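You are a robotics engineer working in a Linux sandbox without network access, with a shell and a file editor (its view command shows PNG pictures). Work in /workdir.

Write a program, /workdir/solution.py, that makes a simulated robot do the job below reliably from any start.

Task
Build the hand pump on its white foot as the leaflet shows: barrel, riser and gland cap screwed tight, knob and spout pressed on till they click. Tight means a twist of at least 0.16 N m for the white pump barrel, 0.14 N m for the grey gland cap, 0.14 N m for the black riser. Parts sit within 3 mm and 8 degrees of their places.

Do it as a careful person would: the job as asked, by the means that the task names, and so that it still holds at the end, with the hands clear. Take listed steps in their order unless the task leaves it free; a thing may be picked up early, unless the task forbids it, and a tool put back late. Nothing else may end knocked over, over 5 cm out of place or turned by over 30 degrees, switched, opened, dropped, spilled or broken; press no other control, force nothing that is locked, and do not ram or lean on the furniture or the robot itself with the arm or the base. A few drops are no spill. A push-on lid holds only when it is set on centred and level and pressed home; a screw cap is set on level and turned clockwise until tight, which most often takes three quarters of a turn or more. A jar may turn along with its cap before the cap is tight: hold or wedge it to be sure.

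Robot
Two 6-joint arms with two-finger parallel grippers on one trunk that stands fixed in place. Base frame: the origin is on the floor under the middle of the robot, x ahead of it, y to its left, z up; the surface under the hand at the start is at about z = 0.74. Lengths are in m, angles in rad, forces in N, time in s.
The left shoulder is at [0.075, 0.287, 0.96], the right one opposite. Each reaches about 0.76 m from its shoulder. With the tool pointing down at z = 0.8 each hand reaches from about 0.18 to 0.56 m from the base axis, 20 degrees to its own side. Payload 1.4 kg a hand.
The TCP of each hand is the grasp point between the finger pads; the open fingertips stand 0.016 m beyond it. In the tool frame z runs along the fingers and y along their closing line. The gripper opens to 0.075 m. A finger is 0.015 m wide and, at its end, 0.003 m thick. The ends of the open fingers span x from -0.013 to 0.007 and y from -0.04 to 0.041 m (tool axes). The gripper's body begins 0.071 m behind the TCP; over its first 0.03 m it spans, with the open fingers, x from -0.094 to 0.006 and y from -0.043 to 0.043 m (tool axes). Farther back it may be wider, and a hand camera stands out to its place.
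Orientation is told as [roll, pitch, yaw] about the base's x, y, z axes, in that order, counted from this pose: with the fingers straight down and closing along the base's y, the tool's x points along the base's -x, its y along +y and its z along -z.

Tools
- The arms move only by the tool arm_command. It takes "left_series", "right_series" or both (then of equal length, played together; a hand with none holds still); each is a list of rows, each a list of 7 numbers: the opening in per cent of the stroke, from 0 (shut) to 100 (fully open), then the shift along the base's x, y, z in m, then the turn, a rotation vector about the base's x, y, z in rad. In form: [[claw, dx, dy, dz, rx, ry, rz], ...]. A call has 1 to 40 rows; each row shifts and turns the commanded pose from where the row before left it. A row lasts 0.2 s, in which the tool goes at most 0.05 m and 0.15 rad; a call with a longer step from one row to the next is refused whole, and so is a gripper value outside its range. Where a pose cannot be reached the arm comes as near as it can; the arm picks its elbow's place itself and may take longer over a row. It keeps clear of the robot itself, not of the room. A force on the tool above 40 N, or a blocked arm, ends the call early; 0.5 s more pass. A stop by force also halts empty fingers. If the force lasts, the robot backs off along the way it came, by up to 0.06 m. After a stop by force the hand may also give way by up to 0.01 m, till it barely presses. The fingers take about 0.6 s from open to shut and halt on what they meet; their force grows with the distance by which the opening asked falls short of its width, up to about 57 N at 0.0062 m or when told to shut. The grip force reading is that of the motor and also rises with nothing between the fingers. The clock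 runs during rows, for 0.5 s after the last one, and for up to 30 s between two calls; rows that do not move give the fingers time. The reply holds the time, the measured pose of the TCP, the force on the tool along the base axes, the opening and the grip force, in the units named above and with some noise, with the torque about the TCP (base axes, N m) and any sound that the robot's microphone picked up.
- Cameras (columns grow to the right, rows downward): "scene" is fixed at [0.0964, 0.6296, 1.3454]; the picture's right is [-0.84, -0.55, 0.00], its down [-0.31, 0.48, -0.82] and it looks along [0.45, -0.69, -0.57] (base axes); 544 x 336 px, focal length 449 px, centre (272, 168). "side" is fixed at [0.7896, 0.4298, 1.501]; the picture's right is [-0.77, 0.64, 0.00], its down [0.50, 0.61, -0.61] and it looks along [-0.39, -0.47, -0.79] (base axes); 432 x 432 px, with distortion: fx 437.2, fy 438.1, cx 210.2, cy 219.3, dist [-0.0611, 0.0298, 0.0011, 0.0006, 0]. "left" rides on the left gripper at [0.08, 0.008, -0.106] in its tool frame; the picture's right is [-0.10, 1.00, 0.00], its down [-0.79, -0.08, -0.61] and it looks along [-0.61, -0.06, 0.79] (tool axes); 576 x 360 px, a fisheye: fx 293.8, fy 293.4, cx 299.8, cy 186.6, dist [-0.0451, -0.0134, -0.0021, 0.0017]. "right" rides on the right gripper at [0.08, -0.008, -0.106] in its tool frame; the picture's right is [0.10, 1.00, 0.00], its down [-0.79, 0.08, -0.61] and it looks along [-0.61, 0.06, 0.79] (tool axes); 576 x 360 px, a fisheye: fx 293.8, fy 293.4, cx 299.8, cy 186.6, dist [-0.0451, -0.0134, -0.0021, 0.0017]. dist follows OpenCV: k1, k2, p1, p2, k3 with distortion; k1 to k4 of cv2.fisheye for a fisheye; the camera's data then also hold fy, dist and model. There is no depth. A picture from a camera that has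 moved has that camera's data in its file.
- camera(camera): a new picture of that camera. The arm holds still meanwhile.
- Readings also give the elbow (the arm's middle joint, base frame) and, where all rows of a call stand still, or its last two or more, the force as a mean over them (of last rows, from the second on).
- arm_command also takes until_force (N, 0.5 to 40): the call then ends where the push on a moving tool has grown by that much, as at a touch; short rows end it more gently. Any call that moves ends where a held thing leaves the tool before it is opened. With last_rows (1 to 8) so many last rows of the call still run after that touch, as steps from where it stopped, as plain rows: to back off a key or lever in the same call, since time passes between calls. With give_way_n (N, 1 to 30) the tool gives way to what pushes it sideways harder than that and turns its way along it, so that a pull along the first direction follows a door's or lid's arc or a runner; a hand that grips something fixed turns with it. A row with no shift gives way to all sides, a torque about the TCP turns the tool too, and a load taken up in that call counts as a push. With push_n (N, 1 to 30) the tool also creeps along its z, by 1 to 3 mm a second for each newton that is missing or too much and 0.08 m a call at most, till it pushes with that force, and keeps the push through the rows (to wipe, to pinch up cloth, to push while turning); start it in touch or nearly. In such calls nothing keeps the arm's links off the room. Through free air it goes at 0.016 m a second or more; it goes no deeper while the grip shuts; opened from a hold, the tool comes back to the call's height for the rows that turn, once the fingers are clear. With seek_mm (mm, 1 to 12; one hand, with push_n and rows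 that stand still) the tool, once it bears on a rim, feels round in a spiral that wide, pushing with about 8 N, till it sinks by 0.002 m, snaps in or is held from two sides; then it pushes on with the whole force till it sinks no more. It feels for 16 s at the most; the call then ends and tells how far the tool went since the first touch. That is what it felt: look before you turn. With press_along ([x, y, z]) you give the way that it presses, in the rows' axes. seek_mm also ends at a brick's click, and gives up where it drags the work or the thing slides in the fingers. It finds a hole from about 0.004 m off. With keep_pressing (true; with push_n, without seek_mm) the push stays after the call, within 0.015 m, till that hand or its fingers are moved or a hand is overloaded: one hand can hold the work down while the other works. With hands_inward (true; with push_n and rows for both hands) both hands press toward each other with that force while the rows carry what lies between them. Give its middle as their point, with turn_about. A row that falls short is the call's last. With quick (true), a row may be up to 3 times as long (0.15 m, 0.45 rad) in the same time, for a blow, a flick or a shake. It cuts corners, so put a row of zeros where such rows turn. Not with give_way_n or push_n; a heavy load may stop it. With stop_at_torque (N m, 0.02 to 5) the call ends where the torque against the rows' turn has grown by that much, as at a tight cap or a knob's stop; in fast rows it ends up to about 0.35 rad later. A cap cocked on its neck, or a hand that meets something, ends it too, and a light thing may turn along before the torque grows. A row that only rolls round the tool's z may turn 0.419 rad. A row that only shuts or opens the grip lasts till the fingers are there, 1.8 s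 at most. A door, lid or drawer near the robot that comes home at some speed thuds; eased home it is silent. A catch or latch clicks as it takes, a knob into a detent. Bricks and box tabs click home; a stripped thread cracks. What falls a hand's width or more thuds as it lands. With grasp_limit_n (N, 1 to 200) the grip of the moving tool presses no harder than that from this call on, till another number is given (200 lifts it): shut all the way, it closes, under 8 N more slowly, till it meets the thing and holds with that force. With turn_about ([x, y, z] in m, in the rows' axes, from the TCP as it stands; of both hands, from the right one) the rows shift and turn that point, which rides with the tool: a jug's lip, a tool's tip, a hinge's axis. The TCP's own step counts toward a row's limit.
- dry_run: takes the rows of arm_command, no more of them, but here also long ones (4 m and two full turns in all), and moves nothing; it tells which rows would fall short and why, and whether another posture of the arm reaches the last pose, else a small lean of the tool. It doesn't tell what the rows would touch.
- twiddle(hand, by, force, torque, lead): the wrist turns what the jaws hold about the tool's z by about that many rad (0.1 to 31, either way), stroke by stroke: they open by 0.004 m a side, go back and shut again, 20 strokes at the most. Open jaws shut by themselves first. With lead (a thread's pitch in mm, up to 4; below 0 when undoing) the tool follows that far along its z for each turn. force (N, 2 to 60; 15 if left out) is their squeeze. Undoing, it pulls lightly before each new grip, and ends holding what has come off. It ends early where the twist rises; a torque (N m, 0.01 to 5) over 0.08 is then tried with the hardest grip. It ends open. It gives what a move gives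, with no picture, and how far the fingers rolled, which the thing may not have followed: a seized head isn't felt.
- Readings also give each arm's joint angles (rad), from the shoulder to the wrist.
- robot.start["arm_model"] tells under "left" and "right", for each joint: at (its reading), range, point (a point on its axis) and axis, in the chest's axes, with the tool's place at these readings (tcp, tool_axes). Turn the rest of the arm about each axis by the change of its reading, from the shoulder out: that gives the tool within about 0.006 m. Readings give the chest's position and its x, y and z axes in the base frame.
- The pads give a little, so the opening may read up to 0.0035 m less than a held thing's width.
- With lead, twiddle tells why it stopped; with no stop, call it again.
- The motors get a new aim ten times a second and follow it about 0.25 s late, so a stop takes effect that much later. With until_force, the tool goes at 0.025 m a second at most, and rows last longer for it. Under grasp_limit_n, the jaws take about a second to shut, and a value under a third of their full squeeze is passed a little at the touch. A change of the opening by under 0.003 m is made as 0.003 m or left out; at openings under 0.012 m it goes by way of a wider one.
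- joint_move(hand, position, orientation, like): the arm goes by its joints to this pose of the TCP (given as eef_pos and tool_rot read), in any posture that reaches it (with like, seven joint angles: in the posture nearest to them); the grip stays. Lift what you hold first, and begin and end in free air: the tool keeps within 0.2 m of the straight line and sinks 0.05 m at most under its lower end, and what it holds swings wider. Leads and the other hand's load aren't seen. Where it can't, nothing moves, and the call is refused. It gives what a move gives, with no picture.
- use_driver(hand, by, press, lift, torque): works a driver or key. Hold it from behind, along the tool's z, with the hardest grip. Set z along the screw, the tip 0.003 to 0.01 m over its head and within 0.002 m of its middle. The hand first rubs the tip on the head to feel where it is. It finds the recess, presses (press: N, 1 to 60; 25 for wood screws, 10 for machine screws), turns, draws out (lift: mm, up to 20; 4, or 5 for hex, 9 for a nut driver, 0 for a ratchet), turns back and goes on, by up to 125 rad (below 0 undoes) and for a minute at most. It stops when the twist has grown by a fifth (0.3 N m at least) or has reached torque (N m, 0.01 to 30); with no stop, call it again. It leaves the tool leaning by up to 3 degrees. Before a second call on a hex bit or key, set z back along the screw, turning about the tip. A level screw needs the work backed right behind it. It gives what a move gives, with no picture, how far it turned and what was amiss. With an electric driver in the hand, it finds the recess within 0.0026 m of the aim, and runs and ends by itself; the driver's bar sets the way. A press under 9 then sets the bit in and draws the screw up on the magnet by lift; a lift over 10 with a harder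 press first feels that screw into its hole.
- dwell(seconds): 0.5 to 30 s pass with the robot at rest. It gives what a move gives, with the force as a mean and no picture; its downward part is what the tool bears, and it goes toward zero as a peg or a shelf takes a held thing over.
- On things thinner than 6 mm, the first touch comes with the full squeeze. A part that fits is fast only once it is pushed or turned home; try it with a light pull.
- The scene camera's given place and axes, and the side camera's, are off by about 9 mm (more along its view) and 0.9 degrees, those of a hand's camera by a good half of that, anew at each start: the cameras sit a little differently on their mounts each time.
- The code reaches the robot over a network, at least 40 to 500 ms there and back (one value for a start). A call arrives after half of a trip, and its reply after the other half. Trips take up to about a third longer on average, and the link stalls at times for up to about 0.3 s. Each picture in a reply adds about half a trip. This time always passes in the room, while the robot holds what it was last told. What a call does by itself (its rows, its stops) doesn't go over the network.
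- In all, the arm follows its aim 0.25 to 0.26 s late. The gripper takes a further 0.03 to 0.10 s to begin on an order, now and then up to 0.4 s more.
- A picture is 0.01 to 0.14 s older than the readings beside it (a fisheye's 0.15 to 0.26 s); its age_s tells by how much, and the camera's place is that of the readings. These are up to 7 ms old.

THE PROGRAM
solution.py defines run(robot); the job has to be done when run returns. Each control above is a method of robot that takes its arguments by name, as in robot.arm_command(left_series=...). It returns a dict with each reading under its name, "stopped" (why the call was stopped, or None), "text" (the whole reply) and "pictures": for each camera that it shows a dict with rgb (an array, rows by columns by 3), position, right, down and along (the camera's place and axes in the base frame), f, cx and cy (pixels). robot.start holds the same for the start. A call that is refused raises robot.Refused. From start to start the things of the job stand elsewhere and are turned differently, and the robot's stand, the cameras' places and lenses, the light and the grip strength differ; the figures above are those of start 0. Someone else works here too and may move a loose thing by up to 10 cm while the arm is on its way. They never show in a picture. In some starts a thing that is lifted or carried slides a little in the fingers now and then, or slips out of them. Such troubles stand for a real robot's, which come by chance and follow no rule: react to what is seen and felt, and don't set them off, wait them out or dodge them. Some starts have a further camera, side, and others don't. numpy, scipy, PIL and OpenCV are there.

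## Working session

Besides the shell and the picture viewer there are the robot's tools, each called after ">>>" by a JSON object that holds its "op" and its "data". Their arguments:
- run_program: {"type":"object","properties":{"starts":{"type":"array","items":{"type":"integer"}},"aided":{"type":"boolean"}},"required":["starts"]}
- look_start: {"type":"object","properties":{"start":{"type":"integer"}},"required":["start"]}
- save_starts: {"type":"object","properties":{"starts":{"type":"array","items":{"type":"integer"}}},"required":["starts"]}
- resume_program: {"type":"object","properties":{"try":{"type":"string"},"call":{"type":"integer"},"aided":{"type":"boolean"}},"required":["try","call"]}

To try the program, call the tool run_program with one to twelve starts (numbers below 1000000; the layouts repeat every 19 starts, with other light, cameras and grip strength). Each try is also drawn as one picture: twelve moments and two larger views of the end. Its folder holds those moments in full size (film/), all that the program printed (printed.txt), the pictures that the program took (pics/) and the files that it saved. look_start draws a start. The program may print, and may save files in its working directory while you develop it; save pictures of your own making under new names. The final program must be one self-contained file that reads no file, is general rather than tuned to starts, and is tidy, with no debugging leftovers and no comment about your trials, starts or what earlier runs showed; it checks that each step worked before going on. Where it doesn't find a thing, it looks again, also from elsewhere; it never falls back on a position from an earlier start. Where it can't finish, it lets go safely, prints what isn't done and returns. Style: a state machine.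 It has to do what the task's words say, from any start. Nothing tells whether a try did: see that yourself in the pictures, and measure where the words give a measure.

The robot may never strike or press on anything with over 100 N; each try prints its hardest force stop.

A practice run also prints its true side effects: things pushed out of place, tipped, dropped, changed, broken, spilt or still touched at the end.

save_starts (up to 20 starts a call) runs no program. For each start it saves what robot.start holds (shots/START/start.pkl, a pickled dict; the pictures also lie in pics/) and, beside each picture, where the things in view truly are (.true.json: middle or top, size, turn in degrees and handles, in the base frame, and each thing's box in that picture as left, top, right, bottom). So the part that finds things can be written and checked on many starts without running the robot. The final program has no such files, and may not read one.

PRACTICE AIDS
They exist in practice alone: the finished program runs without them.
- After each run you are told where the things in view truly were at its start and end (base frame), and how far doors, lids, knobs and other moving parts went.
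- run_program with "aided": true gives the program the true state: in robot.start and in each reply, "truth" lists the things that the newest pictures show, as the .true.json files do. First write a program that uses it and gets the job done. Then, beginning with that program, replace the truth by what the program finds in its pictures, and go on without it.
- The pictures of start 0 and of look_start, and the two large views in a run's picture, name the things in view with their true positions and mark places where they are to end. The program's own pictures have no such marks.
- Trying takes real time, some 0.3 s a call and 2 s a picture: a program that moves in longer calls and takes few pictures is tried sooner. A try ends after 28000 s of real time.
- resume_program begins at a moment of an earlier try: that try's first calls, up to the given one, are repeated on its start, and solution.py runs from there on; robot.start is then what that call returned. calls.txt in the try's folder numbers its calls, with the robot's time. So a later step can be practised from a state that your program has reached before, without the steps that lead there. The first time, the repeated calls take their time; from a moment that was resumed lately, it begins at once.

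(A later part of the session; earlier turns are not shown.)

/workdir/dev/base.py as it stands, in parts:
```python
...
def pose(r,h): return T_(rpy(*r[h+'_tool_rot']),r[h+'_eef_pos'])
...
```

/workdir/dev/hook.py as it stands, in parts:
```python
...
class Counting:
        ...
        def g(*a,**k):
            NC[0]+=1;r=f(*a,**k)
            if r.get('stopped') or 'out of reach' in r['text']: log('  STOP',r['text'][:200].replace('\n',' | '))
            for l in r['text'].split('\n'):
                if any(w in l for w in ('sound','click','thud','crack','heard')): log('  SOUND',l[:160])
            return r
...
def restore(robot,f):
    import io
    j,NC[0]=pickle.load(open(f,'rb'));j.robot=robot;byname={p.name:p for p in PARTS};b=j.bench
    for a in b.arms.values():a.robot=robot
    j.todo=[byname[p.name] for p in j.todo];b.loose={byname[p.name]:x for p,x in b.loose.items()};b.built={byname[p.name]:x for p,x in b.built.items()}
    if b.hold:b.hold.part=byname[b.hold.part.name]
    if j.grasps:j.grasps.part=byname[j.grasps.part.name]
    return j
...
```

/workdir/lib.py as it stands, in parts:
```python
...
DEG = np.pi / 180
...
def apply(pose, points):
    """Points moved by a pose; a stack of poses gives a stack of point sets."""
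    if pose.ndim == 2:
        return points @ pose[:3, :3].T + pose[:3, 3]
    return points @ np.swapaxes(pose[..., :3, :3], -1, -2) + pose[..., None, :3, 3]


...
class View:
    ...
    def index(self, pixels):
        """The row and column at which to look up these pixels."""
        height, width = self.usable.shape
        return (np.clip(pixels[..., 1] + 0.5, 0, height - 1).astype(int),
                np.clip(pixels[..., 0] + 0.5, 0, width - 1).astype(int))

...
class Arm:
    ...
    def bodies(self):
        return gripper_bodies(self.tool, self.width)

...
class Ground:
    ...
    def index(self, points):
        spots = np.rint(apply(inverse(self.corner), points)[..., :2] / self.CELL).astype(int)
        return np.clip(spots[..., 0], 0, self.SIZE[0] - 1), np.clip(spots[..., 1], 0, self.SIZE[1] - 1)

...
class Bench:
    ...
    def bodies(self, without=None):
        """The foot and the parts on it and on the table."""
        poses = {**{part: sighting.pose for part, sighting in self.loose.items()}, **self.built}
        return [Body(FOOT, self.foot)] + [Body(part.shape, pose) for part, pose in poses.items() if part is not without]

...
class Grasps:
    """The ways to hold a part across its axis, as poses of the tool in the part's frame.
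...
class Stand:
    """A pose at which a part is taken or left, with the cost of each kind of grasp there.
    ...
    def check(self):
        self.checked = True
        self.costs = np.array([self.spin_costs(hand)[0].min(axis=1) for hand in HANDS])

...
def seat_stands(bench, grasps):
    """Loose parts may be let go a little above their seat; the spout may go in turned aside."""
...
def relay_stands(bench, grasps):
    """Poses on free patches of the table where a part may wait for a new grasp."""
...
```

```bash
cd /workdir; cat src/80_job.py dev/hook.py dev/util.py
```

```text
# ---------------------------------------------------------------------------- the job

PECKS = np.vstack([np.zeros((2, 3)), circle(6) * 1.7 * MM, circle(10) * 3.3 * MM])


class Job:
    """The state machine. Each state is a method that returns the next one; a step that fails
    raises Trouble, which leads to the state recover."""
    PATIENCE = 10
    CARRY_FORCE, PRESS_GRIP, PART_WEIGHT = 28, 200, 0.25
    TIGHT, SLIP_TWIST, PITCH = 0.26, 0.55, 2.5 * MM

    def __init__(self, robot):
        self.robot, self.bench = robot, Bench(robot)
        self.todo = list(PARTS)
        self.grasps = self.start = self.legs = self.reach = self.arm = None
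        self.fastened = False
        self.troubles = []

    @property
    def part(self):
        return self.todo[0]

    def run(self):
        state = self.survey
        while state:
            try:
                state = state()
            except (Trouble, self.robot.Refused) as trouble:
                self.troubles.append(str(trouble))
                state = self.recover

    # ---- finding and taking a part

    def survey(self):
        self.bench.survey()
        return self.next_part

    def next_part(self):
        if not self.todo:
            return self.finish
        self.grasps, self.troubles = Grasps(self.part), []
        return self.locate

    def locate(self):
        """Makes sure that the part's place is known, looking all over the table if need be."""
        if self.part not in self.bench.loose:
            raise Trouble("it wasn't found")
        return self.plan

    def plan(self):
        bench = self.bench
        self.start = Stand(bench, self.grasps, bench.loose[self.part].pose)
        self.start.check()
        self.legs, _ = plan_route(bench, self.grasps, self.start.costs + self.grasps.costs)
        if not self.legs:
            raise Trouble("no grasp takes it to its place")
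        return self.approach

    def approach(self):
        """Goes near the part and makes sure of how it lies, before the fingers go round it."""
        bench, part, leg = self.bench, self.part, self.legs[0]
        view = self.draw_near(self.start.grasp(leg.hand, leg.kind))
        bench.review(view, without=part)
        old, bodies = bench.loose[part], bench.bodies(without=part)
        middle = apply(old.pose, part.shape.middle)
        same = measure(part, [view], old.pose, resting(2 * MM, 2 * DEG), bodies, (7, 5, 3, 2, 2))
        rivals = search_part(part, [view], bench.ground, bodies, middle)
        new = rivals[0] if rivals and rivals[0].merit > same.merit + 0.1 else same
        if new.merit < 0.33:
            del bench.loose[part]
            return self.locate
        bench.loose[part] = new
        if new is not same:
            return self.plan
        self.start.pose = new.pose
        return self.pick if self.start.grasp(leg.hand, leg.kind) else self.plan

    def pick(self):
        bench, part, leg = self.bench, self.part, self.legs[0]
        reach = self.reach = self.start.grasp(leg.hand, leg.kind)
        arm, grasp = reach.arm, inverse(self.start.pose) @ reach.tool
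        self.go_in(reach, 0.5)
        view = bench.look(arm)
        fit = fit_pose(part.shape, [view], self.start.pose, spread([2 * MM, 2 * MM, MM], [0.7 * DEG, 0.7 * DEG, 2 * DEG]),
                       (7, 5, 3, 2, 2), bench.bodies(without=part))
        if fit.support * min(1, 0.3 + colour_share(part, view, fit.pose, [])) < 0.25:
            raise Trouble("it moved away")
        pose = arm.correction(view) @ fit.pose
        if arm.straight(pose @ grasp) > 5 * MM:
            raise Trouble("the fingers didn't get round it")
        self.close_on(reach, self.CARRY_FORCE)
        held = inverse(arm.tool) @ pose
        pivot = held[:3, 3] + held[:3, 2] * (-held[:3, 3] @ held[:3, 2])
        held = shifted(turned_about(held, pivot, rot_between(held[:3, 2], held[:3, 2] * [1, 0, 1])), pivot * [0, -1, 0])
        del bench.loose[part]
        bench.hold, self.reach, self.fastened = Hold(part, arm, held, arm.width), None, False
        arm.lag.load(self.PART_WEIGHT)
        arm.straight(shifted(arm.tool, 45 * MM * unit(UP + 0.3 * reach.way)), step=7 * MM)
        self.check_hold()
        return self.carry

    def carry(self):
        """Plans anew for the grasp that the hand has in fact."""
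        hold = self.bench.hold
        self.grasps.adopt(hold)
        taken = np.full((2, len(self.grasps.costs)), np.inf)
        taken[HANDS.index(hold.arm.hand), 0] = 0
        self.legs, _ = plan_route(self.bench, self.grasps, taken)
        if not self.legs:
            raise Trouble("it can't be put anywhere as it is held")
        return self.set_in if self.legs[0].goal.seat else self.set_down

    # ---- putting it in

    def set_down(self):
        """Leaves the part on the table, to be taken anew."""
        bench, hold, stand = self.bench, self.bench.hold, self.legs[0].goal
        arm, reach = hold.arm, stand.grasp(hold.arm.hand, 0)
        pose = reach.tool @ hold.pose
        view = self.hover(shifted(pose, 30 * MM * UP))
        if view is None:
            return self.carry
        tool = arm.correction(view) @ pose @ inverse(hold.pose)
        arm.straight(shifted(tool, 6 * MM * UP))
        arm.straight(shifted(tool, -3 * MM * UP), step=2 * MM, free=False)
        arm.straight(arm.tool, free=False)
        bench.loose[hold.part] = Sighting(pose, resting(2 * MM, 3 * DEG))
        self.let_go(reach)
        return self.plan

    def set_in(self):
        """Lines the part up over its seat and lowers it. Where it bears on a rim, it is lifted and
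        tried again a little to the side."""
        bench, hold, part = self.bench, self.bench.hold, self.part
        arm, reach = hold.arm, self.legs[0].goal.grasp(hold.arm.hand, 0)
        seat = frame((reach.tool @ hold.pose)[:3, :3], apply(bench.foot, part.seat))
        view = self.hover(shifted(seat, (part.entry + 18 * MM) * UP))
        if view is None:
            return self.carry
        lowest, correction = bench.lowest_hold(seat, reach.opening), arm.correction(view)
        tool = correction @ seat @ inverse(hold.pose)

        def offset():
            return (arm.tool @ hold.pose - tool @ hold.pose)[:3, 3]

        for rim, host in zip(part.rims, HOSTS[part]):
            aside = bench.sight_opening(view, host)
            for peck in PECKS:
                above = arm.settle(shifted(tool, aside + peck + (rim + 5 * MM) * UP), -UP, hold.pose[:3, 3])
                arm.straight(shifted(above, -11 * MM * UP), start=above, free=False)
                if offset()[2] > rim - 3 * MM:
                    arm.push([shifted(above, (offset()[2] - rim - 5 * MM) * UP)] * 3, seat[:3, 3], 4)
                self.feel_hold()
                if offset()[2] < rim - 3 * MM:
                    break
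            else:
                raise Trouble("it doesn't go in")
        arm.straight(shifted(tool, offset() * [1, 1, 0] + lowest * UP), free=False)
        if part.joint != "loose" or offset()[2] > lowest + 4 * MM:
            arm.push([arm.tool] * 3, seat[:3, 3], 4)
        bench.built[part], self.reach = shifted(seat, offset()[2] * UP), reach
        if part.joint == "click":
            return self.press
        self.let_go(reach)
        return self.screw if part.joint == "screw" else self.verify

    def press(self):
        """Presses the part on, harder and harder till it clicks."""
        reach, pose = self.reach, self.bench.built[self.part]
        arm = reach.arm
        arm.grip(self.PRESS_GRIP)
        tool = arm.tool
        for force in (8, 13, 18, 23, 28, 33):
            arm.push([tool] * 2, pose[:3, 3], force)
            if "click" in arm.reply["text"]:
                self.fastened = True
                break
        self.bench.built[self.part] = frame(pose[:3, :3], apply(self.bench.foot, self.part.seat))
        self.let_go(reach)
        return self.verify

    def screw(self):
        """Turns the part in strokes till the twist has grown by enough over that of a free stroke."""
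        bench, part = self.bench, self.part
        seat = seat_pose(bench, part)
        height = np.clip(bench.built[part][2, 3] - seat[2, 3], 0, part.perch)
        reach, turns = self.reach_seated(seat, -105 * DEG, height)
        arm, centre = reach.arm, seat[:3, 3]
        free = [list(self.stroke(reach, turns, centre, 0))]
        tight = False
        while not tight and len(free) * -turns[-1] < 2 * np.pi * (part.perch / self.PITCH + 2):
            arm.glide([turned_about(reach.tool, centre, rot_z(turn)) for turn in np.linspace(turns[-1], 0, 3 * len(turns))])
            self.close_on(reach, self.SLIP_TWIST / (0.62 * reach.width))
            twists = []
            for twist, usual in zip(self.stroke(reach, turns, centre, 4), np.median(free, axis=0)):
                twists.append(twist)
                tight = twist - usual > self.TIGHT
                if tight:
                    break
            free.append(twists)
            arm.straight(arm.tool, free=False)
            arm.open(reach.opening)
            sunk = min(height, self.PITCH * -turns[-1] / (2 * np.pi))
            height, reach.tool = height - sunk, shifted(reach.tool, -sunk * UP)
        arm.glide([turned_about(reach.tool, centre, rot_z(turn)) for turn in np.linspace(turns[len(twists)], 0, 3 * len(turns))])
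        bench.built[part], self.fastened = seat, tight
        self.let_go(reach)
        return self.verify

    def verify(self):
        """Looks whether the part sits in its place."""
        bench, part = self.bench, self.part
        sighting = bench.sight_built(part, [bench.look(self.arm)])
        self.todo.pop(0)
        bench.built[part] = seat_pose(bench, part) if part.round else sighting.pose
        return self.next_part

    # ---- trouble and the end

    def recover(self):
        return self.finish

    def finish(self):
        for arm in self.bench.arms.values():
            self.bench.park(arm)
        if self.todo:
            print("Not done:", ", ".join(part.name for part in self.todo), "-", self.troubles[-1])

    # ---- moves that the states share

    def draw_near(self, reach):
        """Takes the hand to the outer end of a reach. Returns the picture from there."""
        bench, outside = self.bench, reach.outside()
        arm = self.arm = bench.turn_to(reach.arm.hand)
        q = arm.model.joints(outside)[0]
        wide = bench.room(arm, outside[None], q[None], Arm.STROKE, bench.bodies())[0] > 8 * MM
        arm.opening = Arm.STROKE if wide else reach.opening
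        bench.travel(arm, q)
        return bench.look(arm)

    def go_in(self, reach, share):
        """Lines the open fingers up outside, and takes them in till this share of the way is left."""
        arm = reach.arm
        arm.open(reach.opening)
        if norm(np.cross(arm.tool[:3, 3] - reach.tool[:3, 3], reach.way)) > 2 * MM:
            arm.settle(reach.outside(), -reach.way, tolerance=2 * MM)
        if arm.straight(reach.outside(share), step=5 * MM) > 7 * MM:
            raise Trouble("the fingers met something")

    def close_on(self, reach, force):
        reach.arm.grip(force)
        if not -5 * MM < reach.arm.width - reach.width < 8 * MM:
            raise Trouble("the fingers missed it")

    def let_go(self, reach):
        arm = reach.arm
        arm.straight(arm.tool, free=False)
        arm.open(reach.opening)
        arm.lag.load(0)
        self.bench.hold, self.reach = None, reach
        arm.straight(shifted(arm.tool, STANDOFF * reach.way), step=6 * MM)
        self.reach = None

    def feel_hold(self):
        hold = self.bench.hold
        if hold.arm.width < 0.5 * hold.width:
            raise Trouble("it slipped out")

    def check_hold(self):
        """Looks whether the part is still in the fingers, and how it sits there."""
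        self.feel_hold()
        view = self.bench.look(self.bench.hold.arm)
        self.bench.sight_hold(view)
        return view

    def hover(self, pose):
        """Carries the part to this pose. Returns the picture from there, or None if the part has
        slid in the fingers so far that the plan has to be made anew."""
        hold = self.bench.hold
        before = hold.pose
        self.bench.travel(hold.arm, hold.arm.model.joints(pose @ inverse(before))[0])
        view = self.check_hold()
        slide = difference(hold.pose, before)
        return view if norm(slide[:3]) < 3.5 * MM and norm(slide[3:]) < 4 * DEG else None

    def reach_seated(self, pose, angle, height=0.0):
        """Puts open fingers round the part on its seat, so that they can turn it through the angle
        or some of it. Returns that reach and the turns that it allows."""
        reach, turns = plan_stroke(self.bench, self.grasps, pose, angle)
        reach.tool = shifted(reach.tool, height * UP)
        view = self.draw_near(reach)
        self.reach = reach
        reach.tool = reach.arm.correction(view) @ reach.tool
        self.go_in(reach, 0)
        return reach, turns

    def stroke(self, reach, turns, centre, force):
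        """Turns the hand about the vertical through the centre, and yields the twist after each step."""
        for start, end in zip(turns, turns[1:]):
            tools = [turned_about(reach.tool, centre, rot_z(turn)) for turn in np.linspace(start, end, 5)[1:]]
            if not reach.arm.push(tools, centre, force):
                raise Trouble("the hand was stopped in a stroke")
            yield reach.arm.twist_about(centre)


def run(robot):
    Job(robot).run()
# logging hooks for practice runs
from util import *
import lib,builtins,traceback,functools
LOG=open("log.txt","w");T0=time.process_time();REC=[];NC=[0]
def log(*a): builtins.print('[%d]'%NC[0],*[np.array2string(x,precision=2,suppress_small=True,max_line_width=200) if isinstance(x,np.ndarray) else ('%.3g'%x if isinstance(x,float) else x) for x in a],file=LOG,flush=True)
def mm(d): return np.r_[d[:3]*1e3,d[3:]/DEG].round(1)
def after(cls,name):
    def deco(f):
        old=getattr(cls,name)
        @functools.wraps(old)
        def new(self,*a,**k):
            r=old(self,*a,**k);f(self,r,*a,**k);return r
        setattr(cls,name,new)
    return deco
class Counting:
    def __init__(s,r): s.r=r;s.start=r.start;s.Refused=r.Refused
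    def __getattr__(s,n):
        f=getattr(s.r,n)
        def g(*a,**k):
            NC[0]+=1;r=f(*a,**k)
            if r.get('stopped') or 'out of reach' in r['text']: log('  STOP',r['text'][:200].replace('\n',' | '))
            for l in r['text'].split('\n'):
                if any(w in l for w in ('sound','click','thud','crack','heard')): log('  SOUND',l[:160])
            return r
        return g
@after(Bench,'look')
def _(s,v,arm):
    REC.append(pack(v,arm,n=NC[0],ok=v.sighted,doubt=v.doubt,hold=s.hold and (s.hold.part.name,s.hold.pose)))
@after(Bench,'survey')
def _(s,r):
    log('foot',s.foot[:2,3],*['%s %.2f'%(p.name.split()[-1],x.merit) for p,x in s.loose.items()])
@after(Arm,'straight')
def _(s,r,tool,*a,**k):
    if r>2.5*MM and k.get('free',True): log('  straight',mm(difference(s.tool,tool))[:3])
@after(Arm,'settle')
def _(s,r,tool,onward,point=(0,0,0),**k): log('  settle',((apply(s.tool,np.array(point))-apply(tool,np.array(point)))*1e3).round(1),where(s))
def where(s):
    h=CUR[0].bench.hold
    if not h: return ''
    p=inverse(CUR[0].bench.foot)@s.tool@h.pose;return '%s %s'%(((p[:3,3]-h.part.seat*[1,1,0])*1e3).round(1),(p[:2,2]/DEG).round(1))
@after(Arm,'push')
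def _(s,r,tools,point,force,**k):
    if len(tools)!=4: log('  push',force,where(s),np.array(s.reply[s.hand+'_force']))
@after(Job,'feel_hold')
def _(s,r):
    if sys._getframe(2).f_code.co_name=='set_in': log('  in',where(s.bench.hold.arm))
@after(Bench,'lowest_hold')
def _(s,r,*a): log('  lowest',r*1e3)
@after(Bench,'sight_opening')
def _(s,r,v,h):
    if h: log('  opening',r[:2]*1e3)
@after(Bench,'sight_built')
def _(s,r,part,views):
    p=inverse(s.foot)@r.pose;log('  built %.2f %d'%(r.merit,r.count),((p[:3,3]-part.seat*[1,1,0])*1e3).round(1),(p[:2,2]/DEG).round(1),'yaw %.0f'%(np.arctan2(p[1,0],p[0,0])/DEG))
@after(Job,'reach_seated')
def _(s,r,*a): log('  stroke',r[0].arm.hand,'tilt %.0f arc %.0f w %.0f op %.0f z %.0f'%(np.arccos(-r[0].tool[2,2])/DEG,r[1][-1]/DEG,r[0].width*1e3,r[0].opening*1e3,(r[0].tool[2,3]-TABLE_Z)*1e3))
_st=Job.stroke
def st(s,*a):
    o=[]
    try:
        for t in _st(s,*a): o.append(t);yield t
    finally: log('   tw',' '.join('%d'%(t*100) for t in o))
Job.stroke=st
@after(Arm,'grip')
def _(s,r,f):
    if sys._getframe(3).f_code.co_name!='screw': log('  grip',f,s.width*1e3,s.reply[s.hand+'_finger_force'])
_sh=Bench.sight_hold
def sh(s,v):
    p=s.hold.pose;r=_sh(s,v);m=frame(place=s.hold.part.shape.middle);log('  hold',float(r),mm(difference(s.hold.pose@m,p@m)),'foot',v.sighted);REC[-1]['hold']=(s.hold.part.name,s.hold.pose);return r
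Bench.sight_hold=sh
def legs(j):
    o='';g=j.grasps
    for l in j.legs or []:
        T=g.tools[l.kind,0];tau=np.arctan2(T[0,2],-T[2,2])/DEG if g.part.round else np.arccos(-T[2,2])/DEG
        o+=' |%s t%d z%d ->%s'%(l.hand[0],round(tau),(T@[0,0,.016,1])[2]*1e3,'seat' if l.goal.seat else '%d(%.2f,%.2f)'%(np.arccos(np.clip(l.goal.pose[2,2],-1,1))/DEG,*l.goal.pose[:2,3]))
    return o
def drive(j,state,stop=lambda j,s:False):
    try:
        while state and not stop(j,state):
            if state.__name__=='next_part' and j.todo and CK: checkpoint(j,j.part.name.split()[-1])
            if state.__name__ not in('next_part','locate','plan','pick','carry'): log(state.__name__.upper(),j.todo and j.part.name,legs(j) if state.__name__ in('approach','set_in','set_down') else '')
            try: state=state()
            except (Trouble,j.robot.Refused) as t: log('TROUBLE',t);j.troubles.append(str(t));state=j.recover
    except Exception: log(traceback.format_exc());state=None
    return state
def save(j):
    pickle.dump((j.bench.foot,REC,{p.name:x for p,x in j.bench.built.items()}),open('log.pkl','wb'));log('cpu',time.process_time()-T0)
def checkpoint(j,name):
    r=j.robot;j.robot=None
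    for a in j.bench.arms.values():a.robot=None
    V=j.bench.views;j.bench.views=[]
    pickle.dump((j,NC[0]),open(name+'.ck','wb'));j.robot=r;j.bench.views=V;log('CK',name)
    for a in j.bench.arms.values():a.robot=r
def restore(robot,f):
    import io
    j,NC[0]=pickle.load(open(f,'rb'));j.robot=robot;byname={p.name:p for p in PARTS};b=j.bench
    for a in b.arms.values():a.robot=robot
    j.todo=[byname[p.name] for p in j.todo];b.loose={byname[p.name]:x for p,x in b.loose.items()};b.built={byname[p.name]:x for p,x in b.built.items()}
    if b.hold:b.hold.part=byname[b.hold.part.name]
    if j.grasps:j.grasps.part=byname[j.grasps.part.name]
    return j
LAGS=[];CK=True
_ll=Lag.learn
def ll(s,q,ways,lead): LAGS.append((s.hand,NC[0],q,ways,lead,CUR and CUR[0].bench.hold and CUR[0].bench.hold.part.name));_ll(s,q,ways,lead)
Lag.learn=ll;CUR=[]
_dr=drive
def drive(j,*a,**k): CUR[:]=[j];return _dr(j,*a,**k)
_sv=save
def save(j): _sv(j);pickle.dump(LAGS,open('lags.pkl','wb'))
import sys;sys.path.insert(0,'/workdir')
from lib import *
import pickle,time,glob,os
np.set_printoptions(precision=4,suppress=True,linewidth=170)
def pack(v,a=None,**k):
    d=dict(rgb=v.rgb,usable=v.usable,pose=v.pose,focal=v.focal,centre=v.centre,lens=v.lens,**k)
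    if a: d.update(hand=a.hand,q=a.q,tr=a.trailing,mount=a.model.mount,width=a.width,tool=a.tool)
    return d
def unpack(d):
    v=View(dict(rgb=d['rgb'],f=d['focal'][0],fy=d['focal'][1],cx=d['centre'][0],cy=d['centre'][1],model='fisheye',dist=d['lens'],right=[1,0,0],down=[0,1,0],along=[0,0,1],position=[0,0,0]))
    v.pose=d['pose'];v.usable=d['usable'];v.d=d;return v
def draw(v,bodies,s=2,at=None,R=70,blockers=(),pts=()):
    im=cv2.resize((255*(v.rgb[...,::-1]/255.)**.75).astype(np.uint8),None,fx=s,fy=s,interpolation=cv2.INTER_CUBIC)
    L=[apply(b.pose,v.outline(b,blockers)[0]) for b in bodies]+list(pts)
    for P,c in zip(L,[(0,0,255),(0,255,255),(255,0,255),(0,255,0),(255,255,0)]*9):
        for u in (v.project(P)+.5)*s-.5: cv2.circle(im,(int(u[0]*16),int(u[1]*16)),13,c,-1,cv2.LINE_AA,4)
    if at is not None:
        u=np.rint(v.project(np.array(at))*s).astype(int);r=int(R*s);u=np.clip(u,0,[im.shape[1],im.shape[0]]);im=cv2.copyMakeBorder(im,r,r,r,r,0)[u[1]:u[1]+2*r,u[0]:u[0]+2*r]
    return im[::-1,::-1].copy()
def sheet(ims,cols,f='/workdir/v/a.png'):
    H=max(i.shape[0] for i in ims);W=max(i.shape[1] for i in ims)
    ims=[cv2.copyMakeBorder(i,0,H-i.shape[0],0,W-i.shape[1],0) for i in ims]
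    while len(ims)%cols: ims.append(ims[0]*0)
    cv2.imwrite(f,np.vstack([np.hstack(ims[i:i+cols]) for i in range(0,len(ims),cols)]))
class FakeArm:
    def __init__(s,h): s.hand=h;s.model=ArmModel(h)
    def load(s,d):
        s.q=d['q'];s.trailing=d['tr'];s.model.mount=d['mount'];v=unpack(d);v.pose=s.model.tool(s.q,s.trailing)@s.model.mount;return v
def plot(series,w=430,h=280,title=''):
    im=np.full((h,w,3),255,np.uint8);S=[np.asarray(s,float) for s in series];S=[s if s.ndim==2 else np.c_[np.arange(len(s)),s] for s in S]
    al=np.vstack(S);lo,hi=al.min(0),al.max(0)+1e-9;f=lambda p:np.rint(np.c_[35+(p[:,0]-lo[0])/(hi[0]-lo[0])*(w-40),h-15-(p[:,1]-lo[1])/(hi[1]-lo[1])*(h-25)]).astype(np.int32)
    for ax in (0,1):
        st=10**np.floor(np.log10((hi-lo)[ax]/2));st*=2 if (hi-lo)[ax]/st>10 else 1
        for t in np.arange(np.ceil(lo[ax]/st)*st,hi[ax],st):
            p=np.array([lo,hi]);p[:,ax]=t;u=f(p);cv2.line(im,tuple(u[0]),tuple(u[1]),(220,220,220));cv2.putText(im,'%g'%round(t,6),(0,u[0,1]+4) if ax else (u[0,0]-8,h-2),0,.35,(0,0,0))
    for s,c in zip(S,[(200,0,0),(0,0,220),(0,150,0),(150,0,150),(0,140,200),(0,0,0)]*3):
        u=f(s);cv2.polylines(im,[u],False,c,1,cv2.LINE_AA)
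        for p in u:cv2.circle(im,tuple(p),1,c,-1)
    cv2.putText(im,title,(40,12),0,.4,(0,0,0));return im
```

```bash
cd /workdir; cat solution.py | head -30; tail -30 runs/025_start0/log.txt; ls runs/025_start0; cat dev/p1.py; cat build.py
```

```text
import sys;sys.path.insert(0,'/workdir/dev')
from hook import *
def run(robot):
    R=np.random.default_rng(0)
    arm=Arm(robot,'left');arm.lag.values[:]=np.array([7.4,8.3,10.2,12.5,10.8,11.4,0,1.94,1.29,5,4.6,0,0,0,0,0,0,0,500,0,0,0])/1e3
    for q0 in (np.array([0.1986,0.75,1.1525,1.27,0.8852,1.4256]),arm.model.joints(tilted_tool((.5,.1,.9),-.4,.4))[0]):
        arm.run([q0]);J=jacobian('left',q0);dn=np.linalg.solve(J,[0,0,-.01,0,0,0]);w=np.sign(dn);L=arm.lag.lead(q0,w);B=arm.lag.lead(q0,-w);log(dn*1e3,L*1e3,B*1e3)
        def ru(k,m): return w*np.maximum(abs(dn)*k,m)
        C=(L+B)/2;H=(L-B)/2
        def dg(q,n,rep,top=1.6,end=.4): return [q+C+H*(-1)**(n-i)*(top+(end-top)*i/n) for i in range(n+1) for _ in range(rep)]+[q+C]
        S={'cur':lambda q,s=ru(1,.008):[q-.6*s+B,q-s+B,q-s+B,q-.66*s+L,q-.33*s+L,q+L],
           'rev':lambda q,s=ru(1,.016):[q-s+B,q-s+B,q-s+B,q-s+L,q-.66*s+L,q-.33*s+L,q+L],
           'one':lambda q,s=ru(1,.016):[q-s+B,q-s+B,q-s+B,q-s+L,q+L],
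           'big':lambda q,s=ru(2,.03):[q-s+B,q-s+B,q-s+B,q-s+L,q-.75*s+L,q-.5*s+L,q-.25*s+L,q+L],
           'bigfast':lambda q,s=ru(2,.03):[q-s+B,q-s+B,q-s+B,q-s+L,q-.5*s+L,q+L],
           'dg1':lambda q:dg(q,24,1,2.4,.6),'dg2':lambda q:dg(q,14,2),
           'peck':lambda q,s=ru(1,.012):[q-s+B]*3+[x for f in np.linspace(1,0,12) for x in (q-f*s+C+1.5*H,q-f*s+C)]}
        for name,f in S.items():
            E=[]
            for rep in range(7):
                q=q0+R.normal(0,.001,6);arm.send(f(q));E.append(arm.q-q)
            E=np.array(E)*1e3;X=E@J[:3].T
            log(name.ljust(7),'sd',E.std(0,ddof=1).round(1),'xyz',X.mean(0).round(1),X.std(0,ddof=1).round(1))
[167]   settle [-0.1 -1.   2.5] [-1.1 -1.9 50.8] [-0.2  0.2]
[169]   push 4 [-1.4 -2.6 42.3] [-0.1  0.3] [ 4.8 -0.6  3.2]
[169]   in [-1.4 -2.6 42.3] [-0.1  0.3]
[173]   settle [ 0.7 -0.2  0.9] [ 1.2 -1.8 49.2] [ 0.1 -0.5]
[174]   in [ 2.3 -2.7 38.6] [-0.1 -0.2]
[176]   push 4 [ 2.5 -2.1 37.5] [-0.3 -0. ] [0.2 2.8 7.2]
[179]   straight [-2.2 -2.6 -1.6]
[179] SCREW white barrel 
[183]   settle [-0.4 -1.3 -0.6] 
[184]   stroke left tilt 10 arc -105 w 44 op 67 z 85
[191]    tw 5 2 0 4 3 3 1
[200]    tw 7 4 7 4 6 9 8
[211]    tw 5 5 8 6 6 6 4
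[222]    tw 6 5 8 5 9 6 5
[233]    tw 6 10 8 7 5 5 5
[244]    tw 3 7 5 4 2 2 5
[255]    tw 5 7 6 6 4 3 6
[266]    tw 2 5 9 11 6 5 7
[277]    tw 5 6 11 5 4 10 3
[288]    tw 4 7 7 6 5 6 7
[299]    tw 4 6 5 7 5 3 5
[306]    tw 12 30 42
[312]   straight [ 1.5  2.6 -0.4]
[312] VERIFY white barrel 
[313]   built 0.81 233 [ 0.2  0.1 30.6] [-0.3 -0.3] yaw -180
[313] CK riser
[313] TROUBLE no grasp takes it to its place
[313] RECOVER black riser 
[313] FINISH black riser 
[314] cpu 43.9
barrel.ck
calls.txt
film
film.png
lags.pkl
log.pkl
log.txt
pics
printed.txt
riser.ck
solution.py
strainer.ck
valve.ck
from util import *
class B(Bench):
    def __init__(s,st):
        out,G,foot=pickle.load(open(f'/workdir/dev/found{st}.pkl','rb'));M=pickle.load(open(f'/workdir/runs/010_start{st}/log.pkl','rb'))[2]
        s.arms={}
        for h in HANDS:
            a=Arm.__new__(Arm);a.hand=h;a.model=M[h];s.arms[h]=a
        s.foot=foot;G.update();s.ground=G;s.hold=None;s.built={};s.loose={p:Sighting(out[p.name],None) for p in PARTS}
def show(b,g,legs):
    o=''
    for l in legs:
        T=g.tools[l.kind,0];tau=np.arctan2(T[0,2],-T[2,2])/DEG if g.part.round else np.arccos(-T[2,2])/DEG
        o+=' |%s t%d z%d ->%s'%(l.hand[0],round(tau),(T@[0,0,.016,1])[2]*1e3,'seat' if l.goal.seat else '%d(%.2f,%.2f)'%(np.arccos(np.clip(l.goal.pose[2,2],-1,1))/DEG,*l.goal.pose[:2,3]))
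    return o
if __name__=='__main__':
  t=time.time();GR={p:Grasps(p) for p in PARTS};print(len(SKIN),time.time()-t,[len(g.widths) for g in GR.values()])
  for st in map(int,sys.argv[1:]):
    b=B(st);print('start',st,b.foot[:2,3])
    for p in PARTS:
        t=time.time();g=GR[p];s=Stand(b,g,b.loose[p].pose);s.check()
        legs,v=plan_route(b,g,s.costs+g.costs)
        print('  %-8s %4.1fs %.1f (start %.1f)'%(p.name[:8],time.time()-t,v,s.costs.min()),show(b,g,legs))
        del b.loose[p];b.built[p]=seat_pose(b,p)
# build.py [final]: joins src/*.py into lib.py (and into solution.py with 'final')
import glob,sys
t='\n\n'.join(open(f).read().strip('\n')+'\n' for f in sorted(glob.glob('/workdir/src/*.py')))
open('/workdir/lib.py','w').write(t)
if 'final' in sys.argv: open('/workdir/solution.py','w').write(t)
```

View /workdir/start0/pics/000_side.png

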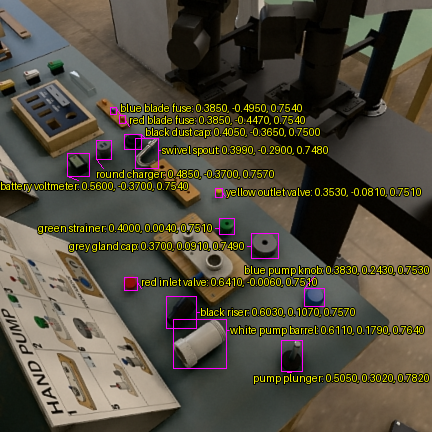

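```bash
cd /workdir/dev; cat > p5.py <<'E'
import os;os.chdir('/tmp')
from hook import *
j=restore(None,sys.argv[1]);b=j.bench;p=j.part;g=Grasps(p)
print(b.foot[:2,3],b.loose[p].pose.round(3),len(g.costs))
s=Stand(b,g,b.loose[p].pose);print('start reach',np.isfinite(s.costs).sum(1),s.costs.min(1));s.check();print('start room',np.isfinite(s.costs).sum(1),s.costs.min(1))
t=seat_stands(b,g)[0];print('seat',np.isfinite(t.costs).sum(1),t.costs.min(1));t.check();print('seat',np.isfinite(t.costs).sum(1),t.costs.min(1))
R=relay_stands(b,g);print(len(R))
tau=np.arctan2(g.tools[:,0,0,2],-g.tools[:,0,2,2])/DEG
print('start',sorted(set(tau[np.isfinite(s.costs).any(0)].round())));print('seat',sorted(set(tau[np.isfinite(t.costs).any(0)].round())))
H=b.ground.heights;im=cv2.applyColorMap(np.clip(H*2000,0,255).astype(np.uint8),cv2.COLORMAP_VIRIDIS)
for B in b.bodies():
    i=b.ground.index(apply(B.pose,np.vstack(B.shape.lumps)));im[i]=(0,0,255)
cv2.imwrite('/workdir/v/a.png',cv2.resize(im[::-1,::-1],None,fx=2,fy=2,interpolation=0))
E
cd /workdir; python build.py; PYTHONPATH=/workdir/dev python dev/p5.py /workdir/runs/025_start0/riser.ck
```

```text
Traceback (most recent call last):
  File "/workdir/dev/p5.py", line 2, in <module>
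    from hook import *
  File "/workdir/dev/hook.py", line 2, in <module>
    from util import *
  File "/workdir/dev/util.py", line 2, in <module>
    from lib import *
  File "/workdir/lib.py", line 12, in <module>
    import cv2
ModuleNotFoundError: No module named 'cv2'
```

View /workdir/v/a.png

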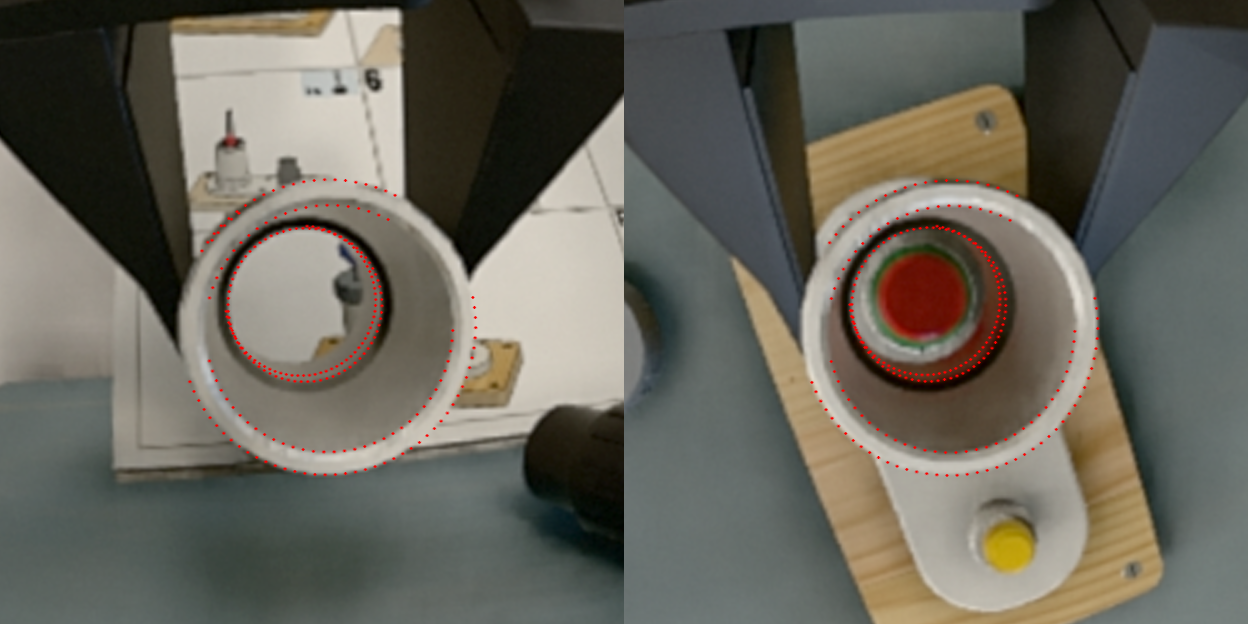

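```bash
cd /workdir; python dev/p5.py /workdir/runs/025_start0/riser.ck
```

```text
[0.4667 0.0286] [[-0.137 -0.183  0.974  0.558]
 [-0.026  0.983  0.181  0.094]
 [-0.99  -0.001 -0.14   0.76 ]
 [ 0.     0.     0.     1.   ]] 543
start reach [52  9] [0.0371 0.0285]
start room [0 0] [inf inf]
seat [224 243] [0.0006 0.0004]
seat [162 231] [0.0006 0.0004]
140
start []
seat [np.float64(-80.0), np.float64(-70.0), np.float64(-60.0), np.float64(-50.0), np.float64(-40.0), np.float64(-30.0), np.float64(-20.0), np.float64(-10.0), np.float64(0.0), np.float64(10.0), np.float64(20.0), np.float64(30.0), np.float64(40.0), np.float64(50.0), np.float64(60.0), np.float64(70.0), np.float64(80.0)]
```

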